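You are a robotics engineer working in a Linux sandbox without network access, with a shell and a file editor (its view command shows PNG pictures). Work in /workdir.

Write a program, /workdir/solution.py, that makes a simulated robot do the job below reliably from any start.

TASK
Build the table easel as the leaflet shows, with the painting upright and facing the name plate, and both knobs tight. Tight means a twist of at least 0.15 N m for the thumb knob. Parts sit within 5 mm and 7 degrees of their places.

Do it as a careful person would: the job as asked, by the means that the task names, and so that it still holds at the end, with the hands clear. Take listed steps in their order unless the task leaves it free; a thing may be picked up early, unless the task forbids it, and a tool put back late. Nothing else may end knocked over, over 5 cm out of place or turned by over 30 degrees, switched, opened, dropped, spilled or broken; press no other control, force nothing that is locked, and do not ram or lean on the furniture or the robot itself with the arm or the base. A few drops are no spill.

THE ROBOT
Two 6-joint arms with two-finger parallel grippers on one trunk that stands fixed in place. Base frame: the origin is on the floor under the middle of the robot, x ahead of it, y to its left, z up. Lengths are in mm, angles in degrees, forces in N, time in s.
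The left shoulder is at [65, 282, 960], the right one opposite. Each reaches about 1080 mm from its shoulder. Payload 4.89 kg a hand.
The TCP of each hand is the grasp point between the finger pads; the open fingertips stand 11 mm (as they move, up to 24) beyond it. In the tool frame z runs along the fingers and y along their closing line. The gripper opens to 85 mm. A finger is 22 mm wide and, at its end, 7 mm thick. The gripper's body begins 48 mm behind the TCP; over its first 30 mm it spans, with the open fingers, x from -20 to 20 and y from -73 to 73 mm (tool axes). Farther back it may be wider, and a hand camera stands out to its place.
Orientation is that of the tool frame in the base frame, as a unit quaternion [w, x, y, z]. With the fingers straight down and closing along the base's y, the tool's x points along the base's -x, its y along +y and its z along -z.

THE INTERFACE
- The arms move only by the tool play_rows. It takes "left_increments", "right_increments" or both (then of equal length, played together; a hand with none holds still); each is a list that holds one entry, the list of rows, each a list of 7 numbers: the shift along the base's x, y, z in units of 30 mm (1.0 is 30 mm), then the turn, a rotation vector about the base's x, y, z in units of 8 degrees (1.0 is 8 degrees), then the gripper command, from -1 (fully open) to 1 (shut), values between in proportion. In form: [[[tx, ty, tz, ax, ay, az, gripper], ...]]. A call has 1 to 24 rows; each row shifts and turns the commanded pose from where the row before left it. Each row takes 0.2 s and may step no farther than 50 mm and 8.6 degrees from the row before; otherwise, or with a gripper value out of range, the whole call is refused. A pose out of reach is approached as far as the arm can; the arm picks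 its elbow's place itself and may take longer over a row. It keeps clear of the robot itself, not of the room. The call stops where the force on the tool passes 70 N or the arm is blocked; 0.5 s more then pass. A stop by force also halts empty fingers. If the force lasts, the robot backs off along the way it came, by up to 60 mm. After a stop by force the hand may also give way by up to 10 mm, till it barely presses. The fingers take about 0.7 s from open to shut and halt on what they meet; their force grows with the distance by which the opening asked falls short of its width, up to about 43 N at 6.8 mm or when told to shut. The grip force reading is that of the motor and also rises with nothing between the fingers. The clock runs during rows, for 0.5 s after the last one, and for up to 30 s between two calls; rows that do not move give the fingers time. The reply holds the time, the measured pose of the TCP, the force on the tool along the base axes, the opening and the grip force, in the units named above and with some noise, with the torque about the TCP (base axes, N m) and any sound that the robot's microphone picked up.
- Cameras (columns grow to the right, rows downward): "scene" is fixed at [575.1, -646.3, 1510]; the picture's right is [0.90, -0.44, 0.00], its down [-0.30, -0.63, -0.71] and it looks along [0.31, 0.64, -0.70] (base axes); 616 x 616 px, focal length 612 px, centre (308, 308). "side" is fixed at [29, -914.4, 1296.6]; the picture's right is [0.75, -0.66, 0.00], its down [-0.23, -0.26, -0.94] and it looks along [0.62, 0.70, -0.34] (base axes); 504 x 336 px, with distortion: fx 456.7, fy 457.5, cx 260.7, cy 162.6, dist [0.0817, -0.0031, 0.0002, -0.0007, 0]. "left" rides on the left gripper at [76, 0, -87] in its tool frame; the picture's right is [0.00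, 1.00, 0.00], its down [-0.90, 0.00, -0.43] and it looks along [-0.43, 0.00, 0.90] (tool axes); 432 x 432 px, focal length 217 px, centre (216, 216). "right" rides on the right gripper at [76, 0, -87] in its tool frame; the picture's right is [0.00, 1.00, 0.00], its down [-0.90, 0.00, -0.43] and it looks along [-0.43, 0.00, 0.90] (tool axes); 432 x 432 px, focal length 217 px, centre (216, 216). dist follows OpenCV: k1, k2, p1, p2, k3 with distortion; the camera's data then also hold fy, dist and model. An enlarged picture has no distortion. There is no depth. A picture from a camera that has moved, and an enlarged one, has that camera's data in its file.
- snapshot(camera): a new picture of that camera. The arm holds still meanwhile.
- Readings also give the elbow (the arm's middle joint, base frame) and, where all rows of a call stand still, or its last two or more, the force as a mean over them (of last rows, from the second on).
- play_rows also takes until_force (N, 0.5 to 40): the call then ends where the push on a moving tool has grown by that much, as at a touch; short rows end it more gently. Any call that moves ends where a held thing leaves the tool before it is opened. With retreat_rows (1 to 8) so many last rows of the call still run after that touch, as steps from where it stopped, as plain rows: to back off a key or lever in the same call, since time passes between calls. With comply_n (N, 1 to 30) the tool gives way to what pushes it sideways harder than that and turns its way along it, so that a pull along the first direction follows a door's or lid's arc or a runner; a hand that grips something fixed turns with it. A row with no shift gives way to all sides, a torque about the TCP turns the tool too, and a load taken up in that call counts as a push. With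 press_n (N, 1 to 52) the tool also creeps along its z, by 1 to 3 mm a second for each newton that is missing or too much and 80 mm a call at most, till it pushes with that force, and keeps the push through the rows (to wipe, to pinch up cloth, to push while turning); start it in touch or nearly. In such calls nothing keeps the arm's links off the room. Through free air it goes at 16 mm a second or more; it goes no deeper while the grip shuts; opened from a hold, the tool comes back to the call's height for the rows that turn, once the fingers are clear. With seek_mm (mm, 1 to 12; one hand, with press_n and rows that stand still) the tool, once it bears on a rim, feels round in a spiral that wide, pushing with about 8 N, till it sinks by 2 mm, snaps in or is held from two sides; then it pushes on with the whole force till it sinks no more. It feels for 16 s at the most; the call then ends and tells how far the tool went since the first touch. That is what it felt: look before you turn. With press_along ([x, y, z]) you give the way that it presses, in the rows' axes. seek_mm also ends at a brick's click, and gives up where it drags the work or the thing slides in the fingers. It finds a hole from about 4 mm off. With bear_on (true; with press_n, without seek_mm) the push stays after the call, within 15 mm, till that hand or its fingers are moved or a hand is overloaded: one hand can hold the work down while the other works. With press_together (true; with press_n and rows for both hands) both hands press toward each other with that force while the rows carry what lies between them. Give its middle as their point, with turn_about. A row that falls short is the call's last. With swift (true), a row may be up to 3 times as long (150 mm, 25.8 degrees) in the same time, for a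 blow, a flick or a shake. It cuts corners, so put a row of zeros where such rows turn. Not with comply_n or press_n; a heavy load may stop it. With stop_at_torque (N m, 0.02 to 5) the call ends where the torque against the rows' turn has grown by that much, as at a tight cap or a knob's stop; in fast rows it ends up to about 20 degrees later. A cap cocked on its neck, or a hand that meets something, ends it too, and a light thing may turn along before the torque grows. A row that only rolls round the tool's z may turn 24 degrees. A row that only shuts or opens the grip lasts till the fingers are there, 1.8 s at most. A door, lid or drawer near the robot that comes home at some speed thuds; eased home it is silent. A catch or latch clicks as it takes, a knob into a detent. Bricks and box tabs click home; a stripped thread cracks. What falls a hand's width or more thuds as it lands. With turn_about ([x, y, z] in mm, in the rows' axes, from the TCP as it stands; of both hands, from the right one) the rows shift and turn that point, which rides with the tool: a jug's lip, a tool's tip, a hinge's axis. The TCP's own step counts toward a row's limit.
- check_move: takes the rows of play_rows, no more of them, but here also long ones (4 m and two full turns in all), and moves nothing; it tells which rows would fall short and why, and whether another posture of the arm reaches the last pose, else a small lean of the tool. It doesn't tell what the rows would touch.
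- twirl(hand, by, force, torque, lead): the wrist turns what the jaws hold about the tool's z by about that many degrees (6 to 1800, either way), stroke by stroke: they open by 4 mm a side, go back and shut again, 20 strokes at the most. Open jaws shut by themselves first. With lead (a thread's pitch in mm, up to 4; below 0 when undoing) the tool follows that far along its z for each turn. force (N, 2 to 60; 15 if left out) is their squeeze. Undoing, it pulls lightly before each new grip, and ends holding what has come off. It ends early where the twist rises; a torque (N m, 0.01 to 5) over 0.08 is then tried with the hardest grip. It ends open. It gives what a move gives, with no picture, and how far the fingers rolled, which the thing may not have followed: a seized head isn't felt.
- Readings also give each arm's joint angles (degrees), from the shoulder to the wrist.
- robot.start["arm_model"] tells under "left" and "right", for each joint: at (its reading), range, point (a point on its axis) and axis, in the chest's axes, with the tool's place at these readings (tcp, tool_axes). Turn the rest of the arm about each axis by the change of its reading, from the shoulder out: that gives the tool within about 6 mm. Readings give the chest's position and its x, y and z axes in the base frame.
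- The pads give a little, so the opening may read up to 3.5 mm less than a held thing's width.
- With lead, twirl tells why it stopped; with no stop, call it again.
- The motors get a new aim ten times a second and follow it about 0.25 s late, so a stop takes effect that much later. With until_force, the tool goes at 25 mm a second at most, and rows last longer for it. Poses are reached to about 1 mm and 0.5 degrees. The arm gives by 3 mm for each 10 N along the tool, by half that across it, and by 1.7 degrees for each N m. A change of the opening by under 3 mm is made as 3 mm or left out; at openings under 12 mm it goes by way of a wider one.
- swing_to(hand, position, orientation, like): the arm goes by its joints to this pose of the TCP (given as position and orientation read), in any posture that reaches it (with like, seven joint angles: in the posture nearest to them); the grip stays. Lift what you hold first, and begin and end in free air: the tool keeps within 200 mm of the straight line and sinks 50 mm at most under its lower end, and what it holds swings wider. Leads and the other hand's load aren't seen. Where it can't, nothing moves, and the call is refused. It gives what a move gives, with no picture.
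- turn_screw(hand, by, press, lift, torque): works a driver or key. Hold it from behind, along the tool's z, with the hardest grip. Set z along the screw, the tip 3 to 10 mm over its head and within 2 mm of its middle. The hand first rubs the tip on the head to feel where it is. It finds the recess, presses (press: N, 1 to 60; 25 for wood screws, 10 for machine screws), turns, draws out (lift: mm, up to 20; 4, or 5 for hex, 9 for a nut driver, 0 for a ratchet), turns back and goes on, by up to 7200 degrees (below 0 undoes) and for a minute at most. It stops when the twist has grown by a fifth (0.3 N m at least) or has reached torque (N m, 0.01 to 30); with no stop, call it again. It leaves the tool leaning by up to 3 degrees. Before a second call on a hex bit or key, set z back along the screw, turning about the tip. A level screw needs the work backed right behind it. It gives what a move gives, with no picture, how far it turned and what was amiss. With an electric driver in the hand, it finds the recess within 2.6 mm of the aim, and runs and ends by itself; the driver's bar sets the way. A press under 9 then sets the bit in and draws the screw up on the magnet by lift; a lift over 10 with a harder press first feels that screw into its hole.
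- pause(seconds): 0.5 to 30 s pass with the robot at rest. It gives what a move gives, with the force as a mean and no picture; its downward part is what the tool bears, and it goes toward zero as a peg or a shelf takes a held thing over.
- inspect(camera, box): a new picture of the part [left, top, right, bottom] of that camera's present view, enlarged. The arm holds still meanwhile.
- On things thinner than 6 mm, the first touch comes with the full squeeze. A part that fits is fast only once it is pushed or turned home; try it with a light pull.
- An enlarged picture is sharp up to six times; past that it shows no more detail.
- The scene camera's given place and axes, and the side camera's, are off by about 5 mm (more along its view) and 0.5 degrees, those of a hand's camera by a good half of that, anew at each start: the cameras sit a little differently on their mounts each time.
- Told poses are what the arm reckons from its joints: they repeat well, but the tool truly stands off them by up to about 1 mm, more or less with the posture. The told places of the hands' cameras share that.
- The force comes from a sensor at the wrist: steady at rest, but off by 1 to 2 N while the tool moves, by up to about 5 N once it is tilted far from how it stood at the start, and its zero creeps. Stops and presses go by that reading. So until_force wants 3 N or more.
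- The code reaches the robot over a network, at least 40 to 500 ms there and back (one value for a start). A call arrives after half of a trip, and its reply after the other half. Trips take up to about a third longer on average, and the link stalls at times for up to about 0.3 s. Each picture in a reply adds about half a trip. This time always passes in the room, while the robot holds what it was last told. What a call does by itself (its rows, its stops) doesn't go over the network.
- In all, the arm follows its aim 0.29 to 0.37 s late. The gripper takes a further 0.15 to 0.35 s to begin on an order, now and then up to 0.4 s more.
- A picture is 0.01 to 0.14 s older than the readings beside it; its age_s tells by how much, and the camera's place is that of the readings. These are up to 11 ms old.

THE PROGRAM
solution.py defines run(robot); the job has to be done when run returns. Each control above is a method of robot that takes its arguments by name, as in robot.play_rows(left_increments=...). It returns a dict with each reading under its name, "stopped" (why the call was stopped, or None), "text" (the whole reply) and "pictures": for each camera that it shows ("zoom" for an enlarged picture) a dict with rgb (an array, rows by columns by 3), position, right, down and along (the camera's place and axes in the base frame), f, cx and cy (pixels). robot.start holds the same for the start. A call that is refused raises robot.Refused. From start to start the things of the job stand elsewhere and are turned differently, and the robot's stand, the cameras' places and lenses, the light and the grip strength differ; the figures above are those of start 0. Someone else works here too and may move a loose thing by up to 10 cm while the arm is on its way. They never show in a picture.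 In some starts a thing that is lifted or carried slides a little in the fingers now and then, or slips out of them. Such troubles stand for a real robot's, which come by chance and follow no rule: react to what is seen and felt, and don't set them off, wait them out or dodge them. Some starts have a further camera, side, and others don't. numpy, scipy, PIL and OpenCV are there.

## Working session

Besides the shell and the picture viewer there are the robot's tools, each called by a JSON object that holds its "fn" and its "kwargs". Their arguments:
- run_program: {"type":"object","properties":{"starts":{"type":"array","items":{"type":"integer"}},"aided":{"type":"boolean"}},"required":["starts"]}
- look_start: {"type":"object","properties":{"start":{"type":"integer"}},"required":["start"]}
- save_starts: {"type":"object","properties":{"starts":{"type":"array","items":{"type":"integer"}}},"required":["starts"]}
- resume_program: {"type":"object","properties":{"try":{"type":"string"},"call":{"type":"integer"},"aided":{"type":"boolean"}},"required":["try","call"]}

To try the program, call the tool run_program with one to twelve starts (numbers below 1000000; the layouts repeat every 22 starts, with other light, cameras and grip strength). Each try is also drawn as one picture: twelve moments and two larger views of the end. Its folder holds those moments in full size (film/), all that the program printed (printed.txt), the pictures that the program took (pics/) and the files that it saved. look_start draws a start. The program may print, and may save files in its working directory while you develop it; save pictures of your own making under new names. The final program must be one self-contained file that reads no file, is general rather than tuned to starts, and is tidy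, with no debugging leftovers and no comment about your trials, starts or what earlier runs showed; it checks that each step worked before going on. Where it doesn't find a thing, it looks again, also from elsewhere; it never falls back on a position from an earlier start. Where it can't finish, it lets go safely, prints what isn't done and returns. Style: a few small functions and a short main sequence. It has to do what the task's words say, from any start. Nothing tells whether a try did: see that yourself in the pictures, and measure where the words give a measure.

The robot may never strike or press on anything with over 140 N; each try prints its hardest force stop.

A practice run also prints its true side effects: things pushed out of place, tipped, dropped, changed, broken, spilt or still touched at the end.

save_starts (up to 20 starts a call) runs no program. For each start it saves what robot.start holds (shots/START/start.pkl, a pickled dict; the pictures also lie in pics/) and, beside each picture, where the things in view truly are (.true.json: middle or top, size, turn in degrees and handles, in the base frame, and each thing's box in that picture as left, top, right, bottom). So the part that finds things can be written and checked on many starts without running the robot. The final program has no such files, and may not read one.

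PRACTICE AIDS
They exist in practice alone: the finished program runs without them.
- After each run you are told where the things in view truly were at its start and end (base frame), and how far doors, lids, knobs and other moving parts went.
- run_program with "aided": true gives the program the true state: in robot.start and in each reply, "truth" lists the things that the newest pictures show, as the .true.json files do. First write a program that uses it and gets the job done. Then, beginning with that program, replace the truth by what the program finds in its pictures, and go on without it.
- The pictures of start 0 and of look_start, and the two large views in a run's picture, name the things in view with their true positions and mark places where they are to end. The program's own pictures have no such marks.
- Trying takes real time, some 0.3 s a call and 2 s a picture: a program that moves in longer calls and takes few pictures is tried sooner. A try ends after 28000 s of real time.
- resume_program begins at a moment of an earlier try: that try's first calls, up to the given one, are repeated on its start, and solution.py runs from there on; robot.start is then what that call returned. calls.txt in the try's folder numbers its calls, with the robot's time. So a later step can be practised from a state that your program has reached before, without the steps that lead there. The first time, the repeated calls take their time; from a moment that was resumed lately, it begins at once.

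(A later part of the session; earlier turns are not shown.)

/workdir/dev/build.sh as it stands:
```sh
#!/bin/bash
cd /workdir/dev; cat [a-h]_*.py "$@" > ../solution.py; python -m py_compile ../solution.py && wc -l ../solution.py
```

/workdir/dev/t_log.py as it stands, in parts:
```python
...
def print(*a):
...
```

```bash
cd /workdir/dev; cat e_find.py e_lost.py
```

```text
# ---------------------------------------------------------------- finding the parts

PITCH = 2.5
GRID = np.stack(np.meshgrid(np.arange(530, 1180, PITCH), np.arange(-700, 700, PITCH), indexing='ij'), -1)
# Colours against the table's wood, as logarithms: red over green, blue over green, green.
COLOURS = {'base': (0.06, 0.12, -0.31), 'ledge': (-0.81, 0.34, 0.22), 'bar': (0.24, -0.14, 0.1),
           'rail': (0.02, 0.17, -0.19), 'collar': (-0.05, -0.39, 0.37), 'knob': (0.6, 0.17, -0.39),
           'post block': (0.04, -0.02, 0.25), 'panel block': (0.02, 0.0, 0.3)}
# Where parts stand in their blocks.
RACKS = {'post block': {'post 1': (55, 0, 6), 'post 2': (-55, 0, 6), 'crest': (0, 0, 17)},
         'panel block': {'painting': (0, 35, 6), 'plate': (0, -35, 8)}}


class Overhead:
    """The table as seen from straight above, put together from several views."""

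    def __init__(self, views):
        self.views, self.weights, self.tints = views, [], []
        coarse = np.dstack([GRID[::4, ::4], np.full(GRID[::4, ::4].shape[:2], TABLE + 15)])
        for view in views:
            shown = view.shows(coarse.reshape(-1, 3)).reshape(coarse.shape[:2]).astype(np.uint8)
            weight = cv2.erode(shown, None) * (400 / norm(coarse - view.eye[:3, 3], axis=2)) ** 4
            self.weights.append(cv2.resize(weight.astype(np.float32), GRID.shape[1::-1])[..., None])
            wood = (shown > 0) & (abs(coarse[..., :2] - (800, 0.7 * view.eye[1, 3])) < (160, 250)).all(2)
            self.tints.append(np.median(view.sample(view.project(coarse[wood])), axis=0))

    def photo(self, height):
        """The colours, in the terms of COLOURS, of what lies at this height."""
        points = np.dstack([GRID, np.full(GRID.shape[:2], TABLE + height)])
        logs = sum(2 * np.log(view.sample(view.project(points)) / tint) * weight
                   for view, weight, tint in zip(self.views, self.weights, self.tints)) / (sum(self.weights) + 1e-4)
        return logs @ np.float32([[1, 0, 0], [-1, -1, 1], [0, 1, 0]])


def mean_at(image, offsets):
    """For each cell of the grid, the image's mean at these offsets (mm) from it."""
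    steps, (rows, columns) = np.rint(offsets[:, :2] / PITCH).astype(int) + 100, image.shape
    padded = np.pad(image, 100)
    return sum(padded[i:i + rows, j:j + columns] for i, j in steps) / len(steps)


def peaks(score, yaws, count):
    """Poses on the table with the highest scores, well apart; score maps a turn to a grid of them."""
    scores = np.array([score(turn(yaw * Z)) for yaw in yaws])
    best = scores.max(0)
    for _ in range(count):
        i, j = np.unravel_index(best.argmax(), best.shape)
        yield best[i, j], shift(*GRID[i, j], TABLE) @ turn(yaws[scores[:, i, j].argmax()] * Z)
        best[norm(GRID - GRID[i, j], axis=2) < 15] = 0


def candidates(overhead, kind):
    """Poses at which a part's colour fills the outline of its top and ends there."""
    lx, ly, lz = SIZE[kind]
    photo, colour = overhead.photo(lz), np.float32(COLOURS[kind])
    spread = np.float32((0.08, 0.08, 0.25)) + 0.3 * abs(colour) * (1, 1, 0)
    likeness = cv2.GaussianBlur(np.exp(-0.5 * (((photo - colour) / spread) ** 2).sum(2)), None, 0.7)
    along = np.linspace(0.2, 0.8, 3)[:, None] if lx < 50 else np.linspace(0.06, 0.94, 12)[:, None]
    inner, outer = ([a + along * (b - a) for a, b in zip(ring, np.roll(ring, -1, 0))]
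                    for ring in (oblong(lx + d, ly + d, 0) for d in (-10 if kind == 'knob' else -7, 7)))

    def score(R):
        steps = [mean_at(likeness, carry(R, a)) - mean_at(likeness, carry(R, b)) for a, b in zip(inner, outer)]
        return np.prod(np.maximum(steps, 0.03), axis=0) ** 0.25

    return peaks(score, {'knob': (0,), 'collar': range(0, 90, 10)}.get(kind, range(0, 180, 3)), 18 if kind in RACKS else 4)


def find_leaflet(overhead):
    """The standing leaflet, known by the white of its foot."""
    photo = overhead.photo(0)
    white = ((photo[..., 1] > 0.15) & (photo[..., 2] > 0.15)).astype(np.float32)
    foot = np.array([(-90, y, 0) for y in np.linspace(-200, 200, 21)])
    before = np.r_[foot - 16 * X, [(-85, y, 0) for y in (-240, -225, 225, 240)]]
    score, T = next(peaks(lambda R: mean_at(white, carry(R, foot + 96 * X)) - mean_at(white, carry(R, before + 96 * X)),
                          range(-30, 31, 3), 1))
    return Part('leaflet', T @ shift(x=96)) if score > 0.4 else None


def table_extent(overhead, parts):
    """The table's two corners (x, y): from the parts outward, as far as wood is seen."""
    bare = (overhead.photo(0)[..., 1] > 0.1) | (sum(overhead.weights)[..., 0] < 1e-3)
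    points = np.vstack([part.points() for part in parts if part.kind != 'leaflet'])
    xs, ys, low, high = GRID[:, 0, 0], GRID[0, :, 1], points.min(0), points.max(0)
    rows, columns = xs[bare[:, abs(ys) < 400].mean(1) > 0.7], ys[bare[abs(xs - 800) < 150].mean(0) > 0.7]
    return np.array([(rows[rows < low[0]].max(initial=xs[0]), columns[columns < low[1]].max(initial=ys[0])),
                     (max(high[0], 1000), columns[columns > high[1]].min(initial=ys[-1]))])


def kind_of(name):
    return name.rstrip(' 12')


def best_group(overhead, name, riders, others, last):
    """The likeliest part of this name with the riders that stand on it, or nothing."""
    kind, views, taken, best = kind_of(name), overhead.views, Solids(others), (0, {})
    guesses = list(candidates(overhead, kind)) + ([(0.3, last.T)] if last and name not in SEATS else [])
    for (score, T), yaw in product(guesses, (0, 180) if name not in SEATS else (0,)):
        part = Part(kind, T @ turn(yaw * Z))
        if score < 0.12 or taken.distance(part.points()).min() < -5 or taken.distance(part.middle()[None])[0] < 3:
            continue
        group = {n: Part(kind_of(n), part.T @ shift(*at)) for n, at in riders.items()}
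        quality = fit(part, views, others + list(group.values()), lying(part, 5, 4 if SIZE[kind][0] > 50 else 15, 1, 1), 1)
        group = {name: part} | {n: Part(kind_of(n), part.T @ shift(*at)) for n, at in riders.items()}
        borne = [match(group[n], views, others + [p for p in group.values() if p is not group[n]]) for n in riders]
        merit = (quality + np.mean(borne or quality)) / 2
        if merit > 0.6:
            best = max(best, (merit + score / 2, group), key=lambda option: option[0])
    return best[1]


def identify(cell, overhead):
    """Finds all parts anew, and gives the names of those that it misses."""
    leaflet, missing = find_leaflet(overhead), []
    found = {'leaflet': leaflet} if leaflet else {}
    for name in ('base', 'ledge', 'bar', 'rail', *RACKS, 'collar 1', 'collar 2', 'knob 1', 'knob 2'):
        if name not in cell.seated:
            riders = {n: at for n, at in RACKS.get(name, SEATS if name == 'base' else {}).items()
                      if (n in cell.seated) == (name == 'base')}
            group = best_group(overhead, name, riders, list(found.values()), cell.parts.get(name))
            missing += [] if group else [name]
            found.update(group)
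    cell.parts.update(found)
    return missing


# ---------------------------------------------------------------- finding a part that has fallen

VOXEL, FIELD, LEVELS, WAYS = 3, 252, 36, 8   # the searched space: mm a cell, mm to either side, heights, edge directions


def ground_edges(view, ground, others):
    """How clear an edge of each direction is in the view, laid onto the table's plane; known edges left out."""
    pixels, known = view.project(ground), np.zeros(view.rgb.shape[:2], np.uint8)
    for part in others:
        known[tuple(np.rint(view.project(visible_edges(part, view, others)[0])).astype(int).T[::-1])] = 1
    known = cv2.remap(cv2.dilate(known, None, iterations=2), pixels.astype(np.float32), None, cv2.INTER_NEAREST)
    dx, dy = np.gradient(cv2.GaussianBlur(view.sample(pixels), None, 0.8), axis=(0, 1))
    xx, xy, yy = (cv2.GaussianBlur((a * b).sum(2), None, 1.0) for a, b in ((dx, dx), (dx, dy), (dy, dy)))
    angles = np.arange(WAYS) * 2 * np.pi / WAYS
    across = np.maximum([(yy - xx) * np.cos(a) - 2 * xy * np.sin(a) - 0.6 * (xx + yy) for a in angles], 0)
    return (255 * across / (across + 8 * np.median(xx + yy) + 4) * (1 - known)).astype(np.uint8)


def strange_edges(views, centre, others):
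    """Edges round a point that stand off the table and belong to no known part: [direction, height, x, y]."""
    steps, volume = np.arange(-FIELD, FIELD) + 0.5, []
    ground = centre + np.dstack([*np.meshgrid(steps, steps, indexing='ij'), np.zeros((2 * FIELD, 2 * FIELD))])
    maps = np.array([ground_edges(view, ground, others) for view in views])
    maps -= maps.min(0)
    for z in np.arange(LEVELS) * VOXEL:
        planes = []
        for view, edges in zip(views, maps):
            x, y, height = view.eye[:3, 3] - centre
            warp = np.c_[(1 - z / height) * np.eye(2), z / height * (np.array([y, x]) + FIELD)]
            planes.append([cv2.dilate(cv2.warpAffine(e, warp, e.shape), None)[1::VOXEL, 1::VOXEL] for e in edges])
        volume.append(np.sort(planes, axis=0)[(len(views) - 1) // 2])
    return maximum_filter(np.stack(volume, 1), (1, 3, 3, 3))


def attitude_steps(kind):
    """A turn that lays the part's length along x, and fine enough steps of roll, pitch and yaw (degrees)."""
    length = SIZE[kind].max()
    steps = (30, 10, 3) if length > 150 else (22.5, 15, 6) if length > 100 else (22.5, 22.5, 15)
    return turn((90 if kind == 'post' else 0) * Y), steps


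def rough_poses(kind, volume, centre):
    """Poses, best first and distinct, in which a part's upper edges lie on the strange edges."""
    level, (roll, pitch, yaw) = attitude_steps(kind)
    samples, found = EDGES[kind][::max(4, len(EDGES[kind]) // 220)], []
    windows = sliding_window_view(np.pad(volume, ((0, 0), (0, 44), (0, 0), (0, 0))), (11, 86, 86), (1, 2, 3))
    steepest = 40 if yaw < 5 else 90
    for r, p in product(np.arange(0, 360, roll), np.arange(-steepest, steepest + 1, pitch)):
        T = turn(p * Y) @ turn(r * X) @ level @ shift(z=-SIZE[kind][2] / 2)
        T = shift(z=-carry(T, samples[:, :3])[:, 2].min()) @ T
        points, ways = carry(T, samples[:, :3]), samples[:, 3:6] @ T[:3, :3].T
        low, high = np.sort([samples[:, k:k + 3] @ T[2, :3] for k in (6, 9)], axis=0)
        upper = (high > 0.2) & ((low < 0.1) | (samples[:, 12] == 0)) & (abs(ways[:, 2]) < 0.8 * norm(ways, axis=1))
        upper &= ~Solids([Part(kind, T)]).hide(2000 * Z, points)
        for angle in np.arange(0, 360, yaw):
            R = turn(angle * Z)
            x, y, z = np.rint(carry(R, points[upper]) / VOXEL).astype(int).T
            way = np.rint((np.arctan2(ways[upper, 1], ways[upper, 0]) + np.radians(angle)) * WAYS / np.pi).astype(int) % WAYS
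            score = windows[way, z, x + 41, y + 41, ::2].sum(0, dtype=np.uint16)
            k, i, j = np.unravel_index(score.argmax(), score.shape)
            place = centre + VOXEL * np.array([i - 42.5, j - 42.5, 2 * k])
            found.append((int(score[k, i, j]) - 70 * len(x), shift(*place) @ R @ T))
    given = []
    for _, T in sorted(found, key=lambda option: -option[0]):
        box = carry(T, OUTLINE[kind][::5])
        if all(Solids([Part(kind, old)]).distance(box).max() > 5 for old in given):
            given.append(T)
            yield T


def settle(part, views, others, scale=1.0):
    """Fits a part in all six freedoms, and gives how many edge points speak for it, and its match."""
    level, steps = attitude_steps(part.kind)
    along = (part.T @ inv(level))[:3, 0]
    side = np.cross(Z + 0.01 * X, along) / norm(np.cross(Z + 0.01 * X, along))
    turns = [twist(axis=0.7 * scale * step * axis, about=part.middle())
             for step, axis in zip(steps, (along, side, np.cross(along, side)))]
    quality = fit(part, views, others, [twist(5 * scale * e) for e in (X, Y, Z)] + turns, 2)
    count = sum(len(visible_edges(part, view, others)[0]) for view in views)
    points = part.points()
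    sunk = min(Solids(others).distance(points).min(), points[:, 2].min() - TABLE) < -3.5
    return (0, 0) if sunk else (count * (match(part, views, others) - 0.55), quality)


def find_fallen(kind, views, centre, others):
    """The part of this kind that lies, in whatever pose, near a point; None if the views show none."""
    def best_of(poses, scale):
        parts = [Part(kind, T) for T in poses]
        return max(((*settle(part, views, others, scale), part) for part in parts), key=lambda option: option[0])

    *_, part = best_of(islice(rough_poses(kind, strange_edges(views, centre, others), centre), 12), 1.0)
    middle = Z * SIZE[kind][2] / 2
    flips = [turn(axis, middle) for axis in (0 * X, 180 * X, 180 * Y, 180 * Z)]
    _, quality, part = best_of([part.T @ flip for flip in flips], 0.6)
    return part if quality > 0.6 else None
```

```bash
cd /workdir/dev; cat f_job.py g_main.py
```

```text
# ---------------------------------------------------------------- looking

def calibrate(hand):
    """Finds how the hand's camera truly sits; tries other backgrounds if the fingers don't stand out."""
    lens = true_lens(hand.picture, hand.mount)
    for x, y in ((730, 280), (730, 500), (600, 400)):
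        if lens is None:
            hand.travel(tool((x, hand.side * y, 1080)), rest=2)
            lens = true_lens(hand.cell.robot.snapshot(camera=hand.name)['pictures'][hand.name], hand.mount)
    if lens is None:
        raise Trouble(f'the {hand.name} camera does not show its fingers clearly')
    hand.lens = lens


def take_stock(cell):
    """Looks over the whole table, and once more from other places if a part is missing."""
    views = []
    for x, places in ((730, (500, 280, 60)), (790, (400, 170, -30))):
        for hand, y in product(cell.hands, places):
            hand.travel(tool((x, hand.side * y, 1080), 0, 5), rest=2)
            views.append(hand.look())
        overhead = Overhead(views)
        if not identify(cell, overhead):
            break
    missing = [name for name in ('base', *SEATS) if name not in cell.parts]
    if missing:
        raise Trouble(f'not found: {", ".join(missing)}')
    cell.table = table_extent(overhead, cell.others())


def look_round(cell, centre):
    """Pictures of the table round a point, from the free poses, well apart, that show it best."""
    solids, options, views = cell.solids(), [], []
    marks = centre + np.array(list(product((-90, -30, 30, 90), (-90, -30, 30, 90), [8])))
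    for hand, x, y, yaw, lean in product(cell.hands, (-180, -90, 0, 90), range(-140, 141, 70), (0, 70, -70), (0, 20)):
        T = tool(centre + (x, y, 275), yaw, lean)
        if hand.room(T, solids, 85) > 25:
            view = View(hand.picture, T @ hand.lens, hand.occluders(T))
            eye = view.eye[:3, 3]
            seen = view.shows(marks, 30) & ~solids.hide(eye, marks)
            options.append([seen.mean() - norm(eye - centre) / 400 - abs(yaw) / 1000, eye, hand, T])
    for _ in range(4 if options else 0):
        _, eye, hand, T = max(options, key=lambda option: option[0])
        for option in options:
            option[0] -= max(0, 1 - norm(option[1] - eye) / 200)
        hand.travel(T, rest=2)
        views.append(hand.look(marks, 90))
    return views


def standoffs(hand, T):
    """Free poses a little short of T, from which the camera sees what lies there."""
    solids = hand.cell.solids()
    poses = [shift(z=up) @ T @ shift(z=-back) for back, up in ((55, 30), (30, 50), (75, 15), (0, 75), (25, 30))]
    return [pose for pose in poses if hand.room(pose, solids, hand.asked) > 6] + [shift(z=LIFT) @ T]


def refit(cell, part, guess, views, freedoms):
    """Fits a guess at a part to the views, and adopts it if they show it."""
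    found = fit(guess, views, cell.others(part), freedoms) > 0.48
    if found:
        part.T = guess.T
    return found


def locate(hand, part, T, mm=7.0, degrees=5.0):
    """Refits a part from a little short of the tool pose T, and tells whether it is there."""
    poses, freedoms = standoffs(hand, T), lying(part, mm, 15 if part.kind in ('collar', 'knob') else degrees)
    for pose in poses[:1] + poses[-2:-1]:
        hand.travel(pose, rest=2)
        if refit(hand.cell, part, Part(part.kind, part.T), [hand.look(part.points(), mm + 8)], freedoms):
            return True
    return False


def check_hold(hand):
    """Refits the held part, which may have slid or swung between the pads."""
    part, view = hand.held, hand.look(hand.held.points(), 12)
    y, pads = view.tool[:3, 1], carry(view.tool, (0, 0, 12))
    x, swing = np.cross(y, Z), 3 if part.kind in ('collar', 'crest') else 8
    part.T = view.tool @ hand.hold
    guess = Part(part.kind, part.T)
    fit(guess, [view], hand.cell.others(part), [twist(2 * x), twist(12 * Z), twist(axis=swing * y, about=pads)], 8)
    turns = 0.4 * x, 1.5 * y, (3 if part.kind == 'knob' else 0.4) * Z
    refit(hand.cell, part, guess, [view], [twist(1.5 * e) for e in (x, y, Z)] + [twist(axis=a, about=pads) for a in turns])
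    hand.hold = inv(view.tool) @ part.T


# ---------------------------------------------------------------- handling

def take(hand, part, grip):
    """Shuts the fingers on a part after a close look at it."""
    hand.asked = hand.opening = grip.open
    if not locate(hand, part, part.T @ grip.T):
        raise Trouble(f'the {part.kind} is not where it was', part)
    hand.move(shift(z=24) @ part.T @ grip.T, rest=2)
    pads = carry(part.T @ grip.T, [(0, 0, 15)])
    if not refit(hand.cell, part, Part(part.kind, part.T), [hand.look(pads, 60)], lying(part, 3, 0.5)):
        grip.cost += 2
        raise Trouble(f'the {part.kind} is not where it was', part)
    goal = part.T @ grip.T
    hand.move(shift(z=20) @ goal, rest=1)
    hand.follow(line(hand.aim, goal, 5), rest=1, until_force=8)
    short = hand.pose()[2, 3] - goal[2, 3]
    if short < 2.5:
        hand.open(0)
    if short >= 2.5 or abs(hand.opening - grip.width + 1) > 3.5:
        grip.cost += 2
        let_go(hand, grip.open)
        raise Trouble(f'the fingers missed the {part.kind}', part)


def let_go(hand, opening, rise=LIFT):
    hand.held = None
    hand.open(opening)
    hand.move(shift(z=rise) @ hand.aim, 20)


def pick(hand, part, grip):
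    take(hand, part, grip)
    hand.held, hand.hold, hand.source = part, inv(grip.T), part.T
    hand.move(shift(z=LIFT) @ hand.aim, 10)


def put_down(hand, spot):
    """Sets the held part down on the table, or back in its block."""
    part = hand.held
    hand.travel(shift(z=LIFT) @ spot @ inv(hand.hold), rest=1)
    check_hold(hand)
    hand.move(shift(z=22) @ spot @ inv(hand.hold), rest=1)
    hand.follow(line(hand.aim, shift(z=-27) @ hand.aim, 4), until_force=5)
    part.T = spot
    let_go(hand, hand.opening + 12)


def drag(cell, part, goal):
    """Slides a part that is too wide or too far to lift; it is held by one of its holes."""
    for _ in range(4):
        _, hand, grip = plan_drag(cell, part, goal)
        if hand is None:
            raise Trouble(f'the {part.kind} cannot be drawn nearer')
        take(hand, part, grip)
        hold = inv(part.T) @ hand.aim
        hand.glide([T @ hold for T in line(part.T, goal, 12, 3)], rest=1)
        part.T = goal
        let_go(hand, grip.open, 15)
        if not locate(hand, part, goal @ grip.T, 20, 12):
            raise Trouble(f'the {part.kind} did not follow the hand', part)
        d, r = gap(part.T, goal)
        if norm(d) < 12 and norm(r) < 6:
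            return


def relocate(cell, name, site):
    """Moves a flat part to a free place from which it can be seated."""
    part = cell.parts[name]
    spot, hand, grip = plan_relocation(cell, name, site)
    if spot is None:
        raise Trouble(f'the {name} is out of reach')
    if hand is None:
        drag(cell, part, spot)
    else:
        pick(hand, part, grip)
        put_down(hand, spot)


def place_base(cell):
    """Draws the base to where both arms reach it; parts in the way are set aside."""
    site, away = choose_site(cell)
    for name in SEATS:
        if cell.parts[name] in away:
            relocate(cell, name, site)
    if site is not cell.parts['base'].T:
        drag(cell, cell.parts['base'], site)


# ---------------------------------------------------------------- seating

def bearers(name):
    """The parts that lead this one to its seat, with points that mark where it enters them."""
    kind, _, number = name.partition(' ')
    if kind in ('post', 'plate'):
        return {'base': oblong(*SIZE[kind][:2], 30, *SEATS[name][:2])}
    if kind in ('painting', 'crest'):
        return {'ledge': oblong(133, 10, 18)} if kind == 'painting' else {'rail': MORTISE + 12 * Z}
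    top = np.r_[oblong(10, 10, SHOULDER), [186.5 * Z]]
    return {f'post {n}': top for n in number or '12'}


def vantage(hand, near, marks, tried):
    """The free pose, close to this one and not yet tried, from which the camera best sees these points."""
    cell, part = hand.cell, hand.held
    solids, load = cell.solids(but=[part]), carry(hand.hold, OUTLINE[part.kind])
    aside = near[:3, 1]
    ahead = np.cross(aside, Z)
    best = (-1e9, near)
    for x, y, z, lean in product((0, 40, 80, 120), (25, -25, 45, -45, 70, -70), (0, 40, 90), (0, 20)):
        T = shift(*x * ahead + y * aside + z * Z) @ near @ turn(-lean * Y)
        cost = (norm((T - near)[:3, 3]) + 3 * lean + norm((T - hand.aim)[:3, 3]) / 10) / 400
        cost += any(norm((T - old)[:3, 3]) < 35 for old in tried)
        if 1 - cost > best[0] and hand.room(T, solids, load=load) > 8:
            view = View(hand.picture, T @ hand.lens, hand.occluders(T))
            hidden = Solids([*cell.others(part), Part(part.kind, T @ hand.hold)]).hide
            seen = [view.shows(marks + d, 25) & ~hidden(view.eye[:3, 3], marks + d) for d in (3 * aside, -3 * aside)]
            best = max(best, (np.mean(seen) - cost, T), key=lambda option: option[0])
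    tried.append(best[1])
    return best[1]


def sight_bearer(hand, name, marks):
    """Refits a part of the easel that the next one goes onto, and tells whether it is there."""
    cell, part = hand.cell, hand.cell.parts[name]
    anchor = part.at(z=SHOULDER if part.kind == 'post' else 0)
    if part.kind == 'post' and 'rail' in cell.seated:
        if not sight_bearer(hand, 'rail', marks):
            return False
        anchor = min((cell.parts['rail'].at(x) for x in (SPAN, -SPAN)), key=lambda hole: norm(hole - anchor))
    height = TABLE + SEATS.get(name, (0, 0, 0))[2]
    guess = Part(part.kind, shift(*anchor[:2], height) @ turn(heading(part.T) * Z))
    if part.kind != 'post':
        views = [hand.look(part.points(), 8), hand.look(marks, 25)]
        return refit(cell, part, guess, views, lying(guess, 6, 3, 0.3, 1.0))
    freedoms = [twist(1.2 * X), twist(1.2 * Y), twist(0.3 * Z)]
    if 'rail' not in cell.seated:
        freedoms = [twist(5 * X), twist(5 * Y), twist(0.7 * Z)]
        freedoms += [twist(axis=a, about=guess.at(z=175)) for a in (1.5 * X, 1.5 * Y, 3 * Z)]
    return refit(cell, part, guess, [hand.look(marks, 18)], freedoms)


def seat_and_mouth(cell, name):
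    """Poses of a part in its seat and where it begins to enter."""
    base, leads = cell.parts['base'].T, [cell.parts[n] for n in bearers(name)]
    seat, lead = base @ shift(*SEATS[name]), leads[0]
    entry = TABLE + ENTRY[kind_of(name)]
    if lead.kind == 'base':
        return seat, shift(z=entry - TABLE - SEATS[name][2]) @ seat
    poses = []
    for height in (TABLE + SEATS[name][2], entry):
        points = np.array([part.at(z=height - part.T[2, 3]) for part in leads])
        along = points[0] - points[1] if len(leads) == 2 else lead.T[:3, 0]
        off = (np.degrees(np.arctan2(along[1], along[0])) - heading(base) + 45) % 90 - 45
        poses.append(shift(*points.mean(0)[:2], height) @ turn((heading(base) + off) * Z))
    return poses


def hover(hand, name, yaw, tried):
    """Brings the held part beside its place, so that the camera sees both, and refits them."""
    cell = hand.cell
    near = shift(z=22) @ seat_and_mouth(cell, name)[1] @ turn(yaw * Z) @ inv(hand.hold)
    for bearer, marks in bearers(name).items():
        marks = carry(cell.parts[bearer].T, marks)
        hand.travel(vantage(hand, near, marks, tried), rest=2)
        if not sight_bearer(hand, bearer, marks):
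            return False
    check_hold(hand)
    return True


PECKS = np.array([(0, 0), (0, 1), (0, -1), (1, 0), (-1, 0), (1, 1), (-1, -1), (1, -1), (-1, 1), (0, 2), (0, -2)])


def rise_to(hand, height):
    """Lifts the held part straight up till its lowest point is at this height."""
    hand.move(shift(z=max(0, height - hand.held.points()[:, 2].min())) @ hand.aim, 10)


def peck(hand, above, seat):
    """Lowers the held part from the one pose toward the other till it bears, and gives its height."""
    rise_to(hand, above[2, 3])
    hand.move(above @ inv(hand.hold), rest=2)
    hand.follow(line(hand.aim, shift(z=-5) @ seat @ inv(hand.hold), 4), until_force=8)
    return hand.held.T[2, 3]


def shortfall(hand, seat):
    """How far the highest corner of the held part's underside is seen to be over its seat."""
    check_hold(hand)
    return carry(hand.held.T, oblong(*SIZE[hand.held.kind][:2], 0))[:, 2].max() - seat[2, 3]


def lower(hand, seat, mouth, pecks):
    """Lowers the held part into its seat; tries round about while it stands on a rim."""
    depth = mouth[2, 3] - seat[2, 3]
    for x, y in pecks * (0.9 if depth < 11 else 1.5):
        nudge = shift(*mouth[:3, :3] @ (x, y, 0))
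        peck(hand, nudge @ shift(z=4) @ mouth, nudge @ seat)
        if (short := shortfall(hand, seat)) < depth - min(26 if depth > 30 else 7, depth / 2):
            break
    else:
        return False
    for _ in range(3):
        if short > 3:
            level = shift(*hand.held.T[:2, 3], hand.held.T[2, 3] + 1) @ turn(heading(hand.held.T) * Z)
            hand.move(level @ inv(hand.hold), rest=1)
            hand.follow(line(hand.aim, shift(z=-5) @ nudge @ seat @ inv(hand.hold), 4), until_force=10)
            short = shortfall(hand, seat)
    return True


def catch_thread(hand, seat, mouth, pecks):
    """Sets the held knob on its stud. It has caught if it sinks 2 mm below the tip, which is 8 over the rail."""
    inward = hand.cell.parts['rail'].at() - seat[:3, 3]
    beside = shift(*35 * inward[:2] / norm(inward[:2]))
    rail = peck(hand, beside @ shift(z=6) @ mouth, beside @ seat)
    for x, y in pecks * 1.3:
        nudge = shift(*mouth[:3, :3] @ (x, y, 0))
        if 4 < peck(hand, nudge @ shift(z=rail - seat[2, 3] + 3) @ mouth, nudge @ seat) - rail < 7:
            return True
    hand.move(turn(45 * Z, hand.held.at()) @ hand.aim)
    return False


def insert(hand, name, yaw):
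    """Brings the held part into its seat; looks again from elsewhere if it does not go in."""
    tried, way = [], catch_thread if hand.held.kind == 'knob' else lower
    for count in (5, 11, 11):
        if hover(hand, name, yaw, tried):
            seat, mouth = (T @ turn(yaw * Z) for T in seat_and_mouth(hand.cell, name))
            hand.travel(shift(z=16) @ mouth @ inv(hand.hold))
            if way(hand, seat, mouth, PECKS[:count]):
                return
            rise_to(hand, mouth[2, 3] + 16)
    raise Trouble(f'the {name} does not go in')


def tighten(hand):
    """Screws the held knob down till the twist is well over what counts as tight."""
    knob, hand.held = hand.held, None
    for _ in range(6):
        stopped = hand.note(hand.cell.robot.twirl(hand=hand.name, by=1800, force=20, torque=0.22, lead=1.0))
        hand.aim = hand.pose()
        if stopped:
            break
    if 'torque asked' not in (stopped or ''):
        raise Trouble('the knob did not screw on', knob)


def install(cell, name):
    """One step of the leaflet: fetches a part, seats it, and looks whether it stays there."""
    part, site = cell.parts[name], cell.parts['base'].T
    if part.kind in FLAT and plan_seating(cell, name, site)[1] is None:
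        relocate(cell, name, site)
    _, hand, grip, goal = plan_seating(cell, name, site)
    if hand is None:
        raise Trouble(f'the {name} is out of reach')
    yaw = heading(inv(site) @ goal)
    pick(hand, part, grip)
    insert(hand, name, yaw)
    rise = ENTRY[part.kind] + TABLE - part.T[2, 3] + 22
    if part.kind == 'knob':
        tighten(hand)
    let_go(hand, grip.width + 8, rise)
    part.T = seat_and_mouth(cell, name)[0] @ turn(yaw * Z)
    if not locate(hand, part, part.T @ grip.T, 6, 3):
        raise Trouble(f'the {name} is not in its seat', part)
    cell.seated.append(name)


# ---------------------------------------------------------------- the whole job

def clear_hands(cell):
    """Puts back whatever is held, and takes both hands away from the table."""
    for hand in cell.hands:
        if hand.held:
            put_down(hand, hand.source)
    for hand in sorted(cell.hands, key=lambda hand: -norm((hand.aim - hand.home)[:3, 3])):
        hand.travel(hand.home)
        hand.open(85)


def see_through(cell, names, step, *arguments):
    """Does a step; after a mishap it looks over the table anew and tries again."""
    for _ in range(5):
        try:
            return step(cell, *arguments)
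        except Trouble as trouble:
            print(f'Trying again: {trouble}.')
            clear_hands(cell)
            cell.parts = {name: part for name, part in cell.parts.items() if part is not trouble.lost}
            take_stock(cell)
            if names and all(name in cell.seated for name in names):
                return None
    raise Trouble('the same step went wrong five times')


def run(robot):
    cell = Cell(robot)
    try:
        for hand in cell.hands:
            calibrate(hand)
        take_stock(cell)
        see_through(cell, [], place_base)
        for name in SEATS:
            see_through(cell, [name], install, name)
        clear_hands(cell)
        print('The easel is built.')
    except (Trouble, robot.Refused) as trouble:
        print(f'Not done: {", ".join(name for name in SEATS if name not in cell.seated)} ({trouble}).')
        clear_hands(cell)
```

```bash
cd /workdir/dev; cat t_truth.py t_log.py t_job.py; echo ------; cat t_resume.py t_x.py; echo -----; cat t_drop.py; cat ../brief.sh
```

```text
NAMES = {'easel base': 'base', 'easel post': 'post', 'collar': 'collar', 'easel ledge': 'ledge', 'panel painting': 'painting',
         'clamp bar': 'bar', 'top rail': 'rail', 'sun crest': 'crest', 'stamped name plate': 'plate', 'thumb knob': 'knob',
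         'post block': 'post block', 'panel block': 'panel block'}


def true_parts(things):
    parts = {}
    for t in things:
        kind = NAMES.get(t['name'])
        if kind:
            name = kind
            if kind in ('post', 'collar', 'knob'):
                name = kind + (' 2' if kind + ' 1' in parts else ' 1')
            parts[name] = Part(kind, shift(*t['centre'][:2], t['foot_top_z'][0]) @ turn((t['yaw'] + 15 * (kind == 'knob')) * Z))
    if 'panel block' not in parts and 'plate' in parts and 'painting' in parts:
        parts['panel block'] = Part('panel block', shift(*(parts['plate'].at() + parts['painting'].at())[:2] / 2, 740) @ turn(heading(parts['plate'].T) * Z))
    if 'post block' not in parts and 'crest' in parts:
        parts['post block'] = Part('post block', shift(*parts['crest'].at()[:2], 740) @ turn(heading(parts['crest'].T) * Z))
    return parts


def dump(view):
    return dict(rgb=view.rgb, eye=view.eye, balls=view.balls, f=view.f, cx=view.centre[0] + .5, cy=view.centre[1] + .5, tool=getattr(view, 'tool', None))


def undump(d):
    v = View(d, d['eye'], d['balls']); v.tool = d['tool']
    return v


def overlay(view, parts, others=(), scale=1, color=(0, 255, 0)):
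    im = cv2.resize(view.rgb, None, fx=scale, fy=scale, interpolation=cv2.INTER_CUBIC)
    for p in parts:
        pts, _ = visible_edges(p, view, [o for o in others if o is not p])
        for u, v in (view.project(pts) + .5) * scale - .5:
            cv2.circle(im, (int(round(u * 16)), int(round(v * 16))), 12, color, -1, cv2.LINE_AA, 4)
    return im


def restore(cell, st):
    cell.parts = {n: Part(k, T) for n, (k, T) in st['parts'].items()}
    cell.table, cell.seated = st['table'], list(st['seated'])
    for h, d in zip(cell.hands, st['hands']):
        for k, v in d.items():
            setattr(h, k, v)


import pickle, time as _time
np.set_printoptions(precision=2, suppress=True, linewidth=170)
_print, _log = print, []


def print(*a):
    text = ' '.join(map(str, a))
    if not _log:
        _log.append(open('log.txt', 'w'))
    _log[0].write(text + '\n'); _log[0].flush()
    if text.startswith(('Trying', 'Not done', 'The easel')):
        _print(text[:200])


DEV = dict(truth={}, n=0, cell=None, depth=0, fits=[], calls=0)


def _true_of(part):
    best = None
    for t in DEV['truth'].values():
        if NAMES.get(t['name']) == part.kind:
            d = norm(np.array(t['centre']) - part.middle())
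            if best is None or d < best[0]:
                best = (d, t)


class Spy:
    def __init__(self, robot):
        self._r, self.start, self.Refused = robot, robot.start, robot.Refused
        self._note(robot.start)

    def _note(self, reply):
        if reply.get('truth'):
            DEV['truth'] = dict(enumerate(reply['truth']))

    def __getattr__(self, name):
        def call(**kw):
            reply = getattr(self._r, name)(**kw)
            DEV['calls'] += 1
            self._note(reply)
            if reply.get('stopped'):
                h = 'left' if 'left_increments' in kw or kw.get('hand') == 'left' else 'right'
                print('      [%d] stop:' % DEV['calls'], reply['stopped'][:70], 'F', reply.get(h + '_force'), 'M', reply.get(h + '_moment'), 'op', reply.get(h + '_opening'))
            if name == 'twirl':
                print('   twirl', reply['fingers rolled'], reply['strokes'], reply['stopped'], reply['time_s'], reply[kw['hand'] + '_position'])
            if 'sound' in reply.get('text', '').lower() or 'thud' in reply.get('text', ''):
                print('      [%d] heard:' % DEV['calls'], [l for l in reply['text'].splitlines() if 'sound' in l.lower() or 'thud' in l])
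            return reply
        return call


_fit = fit


def fit(part, views, others, freedoms, *a, **kw):
    before = part.T
    q = _fit(part, views, others, freedoms, *a, **kw)
    import sys
    caller = sys._getframe(1).f_code.co_name
    if caller == '<genexpr>': caller = sys._getframe(2).f_code.co_name
    if caller == 'refit':
        caller = sys._getframe(2).f_code.co_name
        d, r = gap(before, part.T)
        t = _true_of(part)
        err = (part.middle() - t['centre']) if t else None
        DEV['n'] += 1
        print('    fit#%d [%d] t=%.0f %s %s q=%.2f moved' % (DEV['n'], DEV['calls'], DEV['cell'].readings.get('time_s', 0), caller, part.kind, q), d, r, 'err', err, t and 'yaw %.1f/%s z%s' % (heading(part.T), t['yaw'], t['foot_top_z']))
        im = overlay(views[0], [part], others, 2 if views[0].rgb.shape[0] < 500 else 1)
        cv2.imwrite('f%03d_%s.jpg' % (DEV['n'], part.kind.replace(' ', '')), im[:, :, ::-1])
        DEV['fits'].append(dict(n=DEV['n'], caller=caller, kind=part.kind, before=before, after=part.T, q=q, views=[dump(v) for v in views],
                                others=[(o.kind, o.T) for o in others], freedoms=np.array(freedoms), truth=t))
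    return q


def save_state(cell, tag):
    state = dict(parts={n: (p.kind, p.T) for n, p in cell.parts.items()}, table=cell.table, seated=list(cell.seated), calls=DEV['calls'], start={k: v for k, v in cell.robot.start.items()},
                 hands=[dict(aim=h.aim, lens=h.lens, mount=h.mount, opening=h.opening, asked=h.asked, picture={k: v for k, v in h.picture.items()}) for h in cell.hands])
    pickle.dump(state, open('state_%s.pkl' % tag.replace(' ', ''), 'wb'))
    print('== state', tag, 'call', DEV['calls'], 't', cell.readings.get('time_s'))


_follow = Hand.follow


def _logged_follow(self, poses, rest=0, **options):
    r = _follow(self, poses, rest, **options)
    d, w = gap(self.aim, self.pose())
    if (norm(d) > 1.2 or norm(w) > 0.4) and (rest or options) or norm(d) > 6:
        print('      [%d] off aim' % DEV['calls'], d, w, 'rest', rest, options, 'F', self.reading('force'))
    return r


Hand.follow = _logged_follow


_peck, _install, _take_stock, _pick, _drag, _see, _choose = peck, install, take_stock, pick, drag, see_through, choose_site


def peck(hand, above, seat):
    h = _peck(hand, above, seat)
    print('   peck above seat %.1f' % (h - seat[2, 3]))
    return h


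_shortfall = shortfall


def shortfall(hand, seat):
    h = _shortfall(hand, seat)
    print('   shortfall %.1f' % h)
    return h


def pick(hand, part, grip):
    print('  pick', part.kind, hand.name, 'lean', grip.lean, 'at', part.at(), round(heading(part.T)))
    return _pick(hand, part, grip)


def drag(cell, part, goal):
    print('  drag', part.kind, part.at(), round(heading(part.T)), '->', goal[:2, 3], round(heading(goal)))
    return _drag(cell, part, goal)


def take_stock(cell):
    DEV['n'] += 1
    if cell.parts:
        cv2.imwrite('f%03d_lost.jpg' % DEV['n'], cell.look().rgb[:, :, ::-1])
        for t in DEV['truth'].values():
            if t['name'] in NAMES and (t.get('tilt') or 0) > 3:
                print('   TILTED', t)
        save_state(cell, 'lost%d' % DEV['n'])
    try:
        _take_stock(cell)
    finally:
        errs = [(round(norm(p.middle() - _true_of(p)['centre']), 1), n) for n, p in cell.parts.items() if _true_of(p)]
        print('  stock', sorted(errs)[::-1][:4], len(cell.parts), 'table', None if cell.table is None else cell.table.ravel())


def see_through(cell, names, step, *arguments):
    _see(cell, names, step, *arguments)
    save_state(cell, names[0] if names else 'site')


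_run, _Cell = run, Cell


class Cell(_Cell):
    def __init__(self, robot):
        super().__init__(robot)
        DEV['cell'] = self


def run(robot):
    try:
        _run(Spy(robot))
    except BaseException:
        import traceback
        print(traceback.format_exc())
        raise
    finally:
        pickle.dump(DEV['fits'], open('fits.pkl', 'wb'))
------


def run(robot):
    st = pickle.load(open('/workdir/runs/' + RESUME, 'rb'))
    robot = Spy(robot)
    DEV['calls'] = st['calls']
    robot.start = st.get('start') or pickle.load(open('/workdir/shots/0/start.pkl', 'rb'))
    cell = DEV['cell'] = Cell(robot)
    restore(cell, st)
    cell.readings.update(robot.pause(seconds=0.5))
    try:
        job(cell)
    except Trouble as e:
        print('TROUBLE', e)
    finally:
        pickle.dump(DEV['fits'], open('fits.pkl', 'wb'))

RESUME = '009_start0/state_bar.pkl'
def job(cell):
    for name in list(SEATS)[7:]:
        try_install(cell, name)
        save_state(cell, name)
-----


def drop_midway(hand, goal, rng):
    path = ([hand.aim] + hand.route(goal))[:int(rng.integers(4, 13)) + 3]
    k = max(1, len(path) - 4)
    rows = [[*(d / 30).tolist(), *(r / 8).tolist(), 1 if i < k else 1 - min(85, hand.opening + 8) / 42.5] for i, (d, r) in enumerate(map(gap, path, path[1:]))]
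    part, hand.held = hand.held, None
    hand.note(hand.cell.robot.play_rows(**{f'{hand.name}_increments': [rows]}))
    hand.aim = hand.pose()
    part.T = hand.aim @ hand.hold
    hand.open(85)
    return part


def run(robot):
    robot = Spy(robot)
    cell = DEV['cell'] = Cell(robot)
    rng, data = np.random.default_rng(int(abs(cell.hands[0].aim[0, 3]) * 10)), []
    for hand in cell.hands:
        calibrate(hand)
    take_stock(cell)
    site = cell.parts['base'].T
    for name in ('crest', 'plate', 'post 1', 'collar 1', 'knob 1', 'bar', 'rail', 'ledge', 'painting'):
        try:
            part, solids = cell.parts[name], cell.solids(but=[cell.parts[name]])
            goal = shift(740, rng.uniform(-60, 60), TABLE + ENTRY[part.kind] + 22) @ turn((heading(part.T) + rng.uniform(-40, 40)) * Z)
            _, hand, grip, goal = plan_carry(cell, part, goal, 10, solids, cell.solids(but=cell.others()), seating=False)
            if hand is None:
                continue
            pick(hand, part, grip)
            drop_midway(hand, goal @ grip.T, rng)
            del cell.parts[name]
            views = look_round(cell, np.r_[part.middle()[:2], TABLE])
            robot.pause(seconds=0.5)
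            data.append(dict(name=name, last=part.T, views=[dump(v) for v in views], truth=[t for t in DEV['truth'].values() if t['name'] in NAMES],
                             parts={n: (p.kind, p.T) for n, p in cell.parts.items()}, table=cell.table))
            pickle.dump(data, open('drops.pkl', 'wb'))
            print('dropped', name, part.middle(), _true_of(part))
        except Trouble as e:
            print('trouble', name, e)
            for hand in cell.hands:
                hand.held = None
                hand.open(85)
#!/bin/bash
# brief.sh RUN from-pattern to-pattern
sed -n "/$2/,/${3:-ZZZZ}/p" /workdir/runs/$1/log.txt | grep -v -e "off aim" -e "force on the tool changed" -e "== state lost" | sed 's/np.float64//g; s/  */ /g; s/moved \(\[[^]]*\]\) \[[^]]*\]/mv \1/; s/.size.: \[[^]]*\], //' | awk '/peck/{printf "%s%s", (p?" ":"  pecks "), $NF; p=1; next} {if(p)print ""; p=0; print}' | cut -c1-150
```

```bash
cd /workdir/dev; cat lib.py o_drop.py
```

```text
import glob, os
_d=os.path.dirname(os.path.abspath(__file__))
for _f in sorted(glob.glob(_d+'/[a-h]_*.py'))+[_d+'/t_truth.py']:
    exec(compile(open(_f).read(),_f,'exec'))
import pickle, time
from PIL import Image
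np.set_printoptions(precision=2,suppress=True,linewidth=160)
def sheet(ims,cols,f='/tmp/m.png'):
    h=max(i.shape[0] for i in ims); w=max(i.shape[1] for i in ims)
    M=np.zeros((-(-len(ims)//cols)*h,cols*w,3),'u1')
    for k,i in enumerate(ims): M[k//cols*h:k//cols*h+i.shape[0],k%cols*w:k%cols*w+i.shape[1]]=i
    Image.fromarray(M).save(f)
class _R: pass
def load_state(f):
    st=pickle.load(open(f,'rb')); r=_R(); r.start=pickle.load(open(_d+'/../shots/0/start.pkl','rb'))
    cell=Cell(r); restore(cell,st); return cell
from lib import *
import sys
def cases(pattern='019_*'):
    for f in sorted(glob.glob(f'../runs/{pattern}/drops.pkl')):
        for d in pickle.load(open(f,'rb')):
            d['id']=f.split('/')[2][9:]+':'+d['name'].split()[0]; d['kind']=kind_of(d['name'])
            d['others']=[Part(*v) for v in d['parts'].values()]; d['centre']=np.r_[Part(d['kind'],d['last']).middle()[:2],TABLE]
            ts=[t for t in d['truth'] if NAMES[t['name']]==d['kind'] and all(norm(o.middle()-t['centre'])>8 for o in d['others'] if o.kind==d['kind'])]
            d['t']=ts[0] if ts else None
            yield d
def tile(d,part,size=330):
    views=[undump(v) for v in d['views']]; c=np.array(d['t']['centre'],float)
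    v=views[0]; im=overlay(v,[part] if part else [],d['others'],2); p=((v.project(c[None])[0])*2).astype(int)
    r=int(max(60,SIZE[d['kind']].max()*0.62*2*v.f/norm(v.eye[:3,3]-c)))
    im=np.pad(im,((900,900),(900,900),(0,0)))[900+p[1]-r:900+p[1]+r,900+p[0]-r:900+p[0]+r]
    im=cv2.resize(im,(size,size),interpolation=cv2.INTER_AREA); cv2.putText(im,d['id'],(3,14),0,0.5,(255,0,255),1)
    return im
if __name__=='__main__':
    ims=[]
    for d in cases(os.environ.get('P','019_*')):
        if d['t'] and any(a in d['id'] for a in sys.argv[2:]):
            t=time.time(); views=[undump(v) for v in d['views']]
            part=find_fallen(d['kind'],views,d['centre'],d['others'])
            e=part and (part.middle()-d['t']['centre']).round(1)
            print(d['id'],'off',(d['t']['centre']-d['centre']).round(),'tilt',d['t']['tilt'],'->',part and (round(np.degrees(np.arccos(np.clip(part.T[2,2],-1,1)))),e,round(float(match(part,views,d['others'])),2)),'%.0fs'%(time.time()-t),flush=True)
            ims.append(tile(d,part))
    sheet(ims,min(5,len(ims)),sys.argv[1])
```

```bash
cd /workdir/dev; ./build.sh t_truth.py t_log.py t_job.py; cd ..; python - <<'E'
import solution
print('ok')
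E
python -m pyflakes solution.py 2>&1 | head -20; diff <(sed -n '/^def take(/,/^def let_go/p' dev/f_job.py) <(sed -n '/^def take(/,/^def let_go/p' dev_bak3/f_job.py) | head; ls -la --time-style=full-iso runs/018_start7 | head -5; ls -la --time-style=full-iso dev/*.py | awk '{print $7,$9}' | sort | tail -12
```

```text
1651 ../solution.py
ok
python3.13: No module named pyflakes
6,10d5
<     hand.move(shift(z=24) @ part.T @ grip.T, rest=2)
<     pads = carry(part.T @ grip.T, [(0, 0, 15)])
<     if not refit(hand.cell, part, Part(part.kind, part.T), [hand.look(pads, 60)], lying(part, 3, 0.5)):
<         grip.cost += 2
<         raise Trouble(f'the {part.kind} is not where it was', part)
12c7
<     hand.move(shift(z=20) @ goal, rest=1)
---
>     hand.move(shift(z=24) @ goal, rest=1)
total 108908
drwxr-xr-x  4 agent agent     4096 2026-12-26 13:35:14.016667925 +0000 .
drwxr-xr-x 52 agent agent     4096 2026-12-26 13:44:30.284691387 +0000 ..
-rw-r--r--  1 agent agent     9460 1970-01-01 00:00:00.000000000 +0000 calls.txt
-rw-r--r--  1 agent agent   141639 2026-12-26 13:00:26.682970046 +0000 f002_ledge.jpg
12:44:30.087164825 dev/o_hold.py
12:50:38.959843104 dev/b_vision.py
12:50:38.960478914 dev/e_find.py
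12:50:38.962349545 dev/o_s.py
12:53:17.945153439 dev/o_map.py
12:53:53.176563287 dev/d_plan.py
12:58:30.292817617 dev/t_log.py
13:41:42.650803025 dev/f_job.py
13:41:42.659043400 dev/t_drop.py
13:54:31.111516460 dev/a_geometry.py
13:54:31.114621082 dev/o_drop.py
13:55:45.168929110 dev/e_lost.py
```

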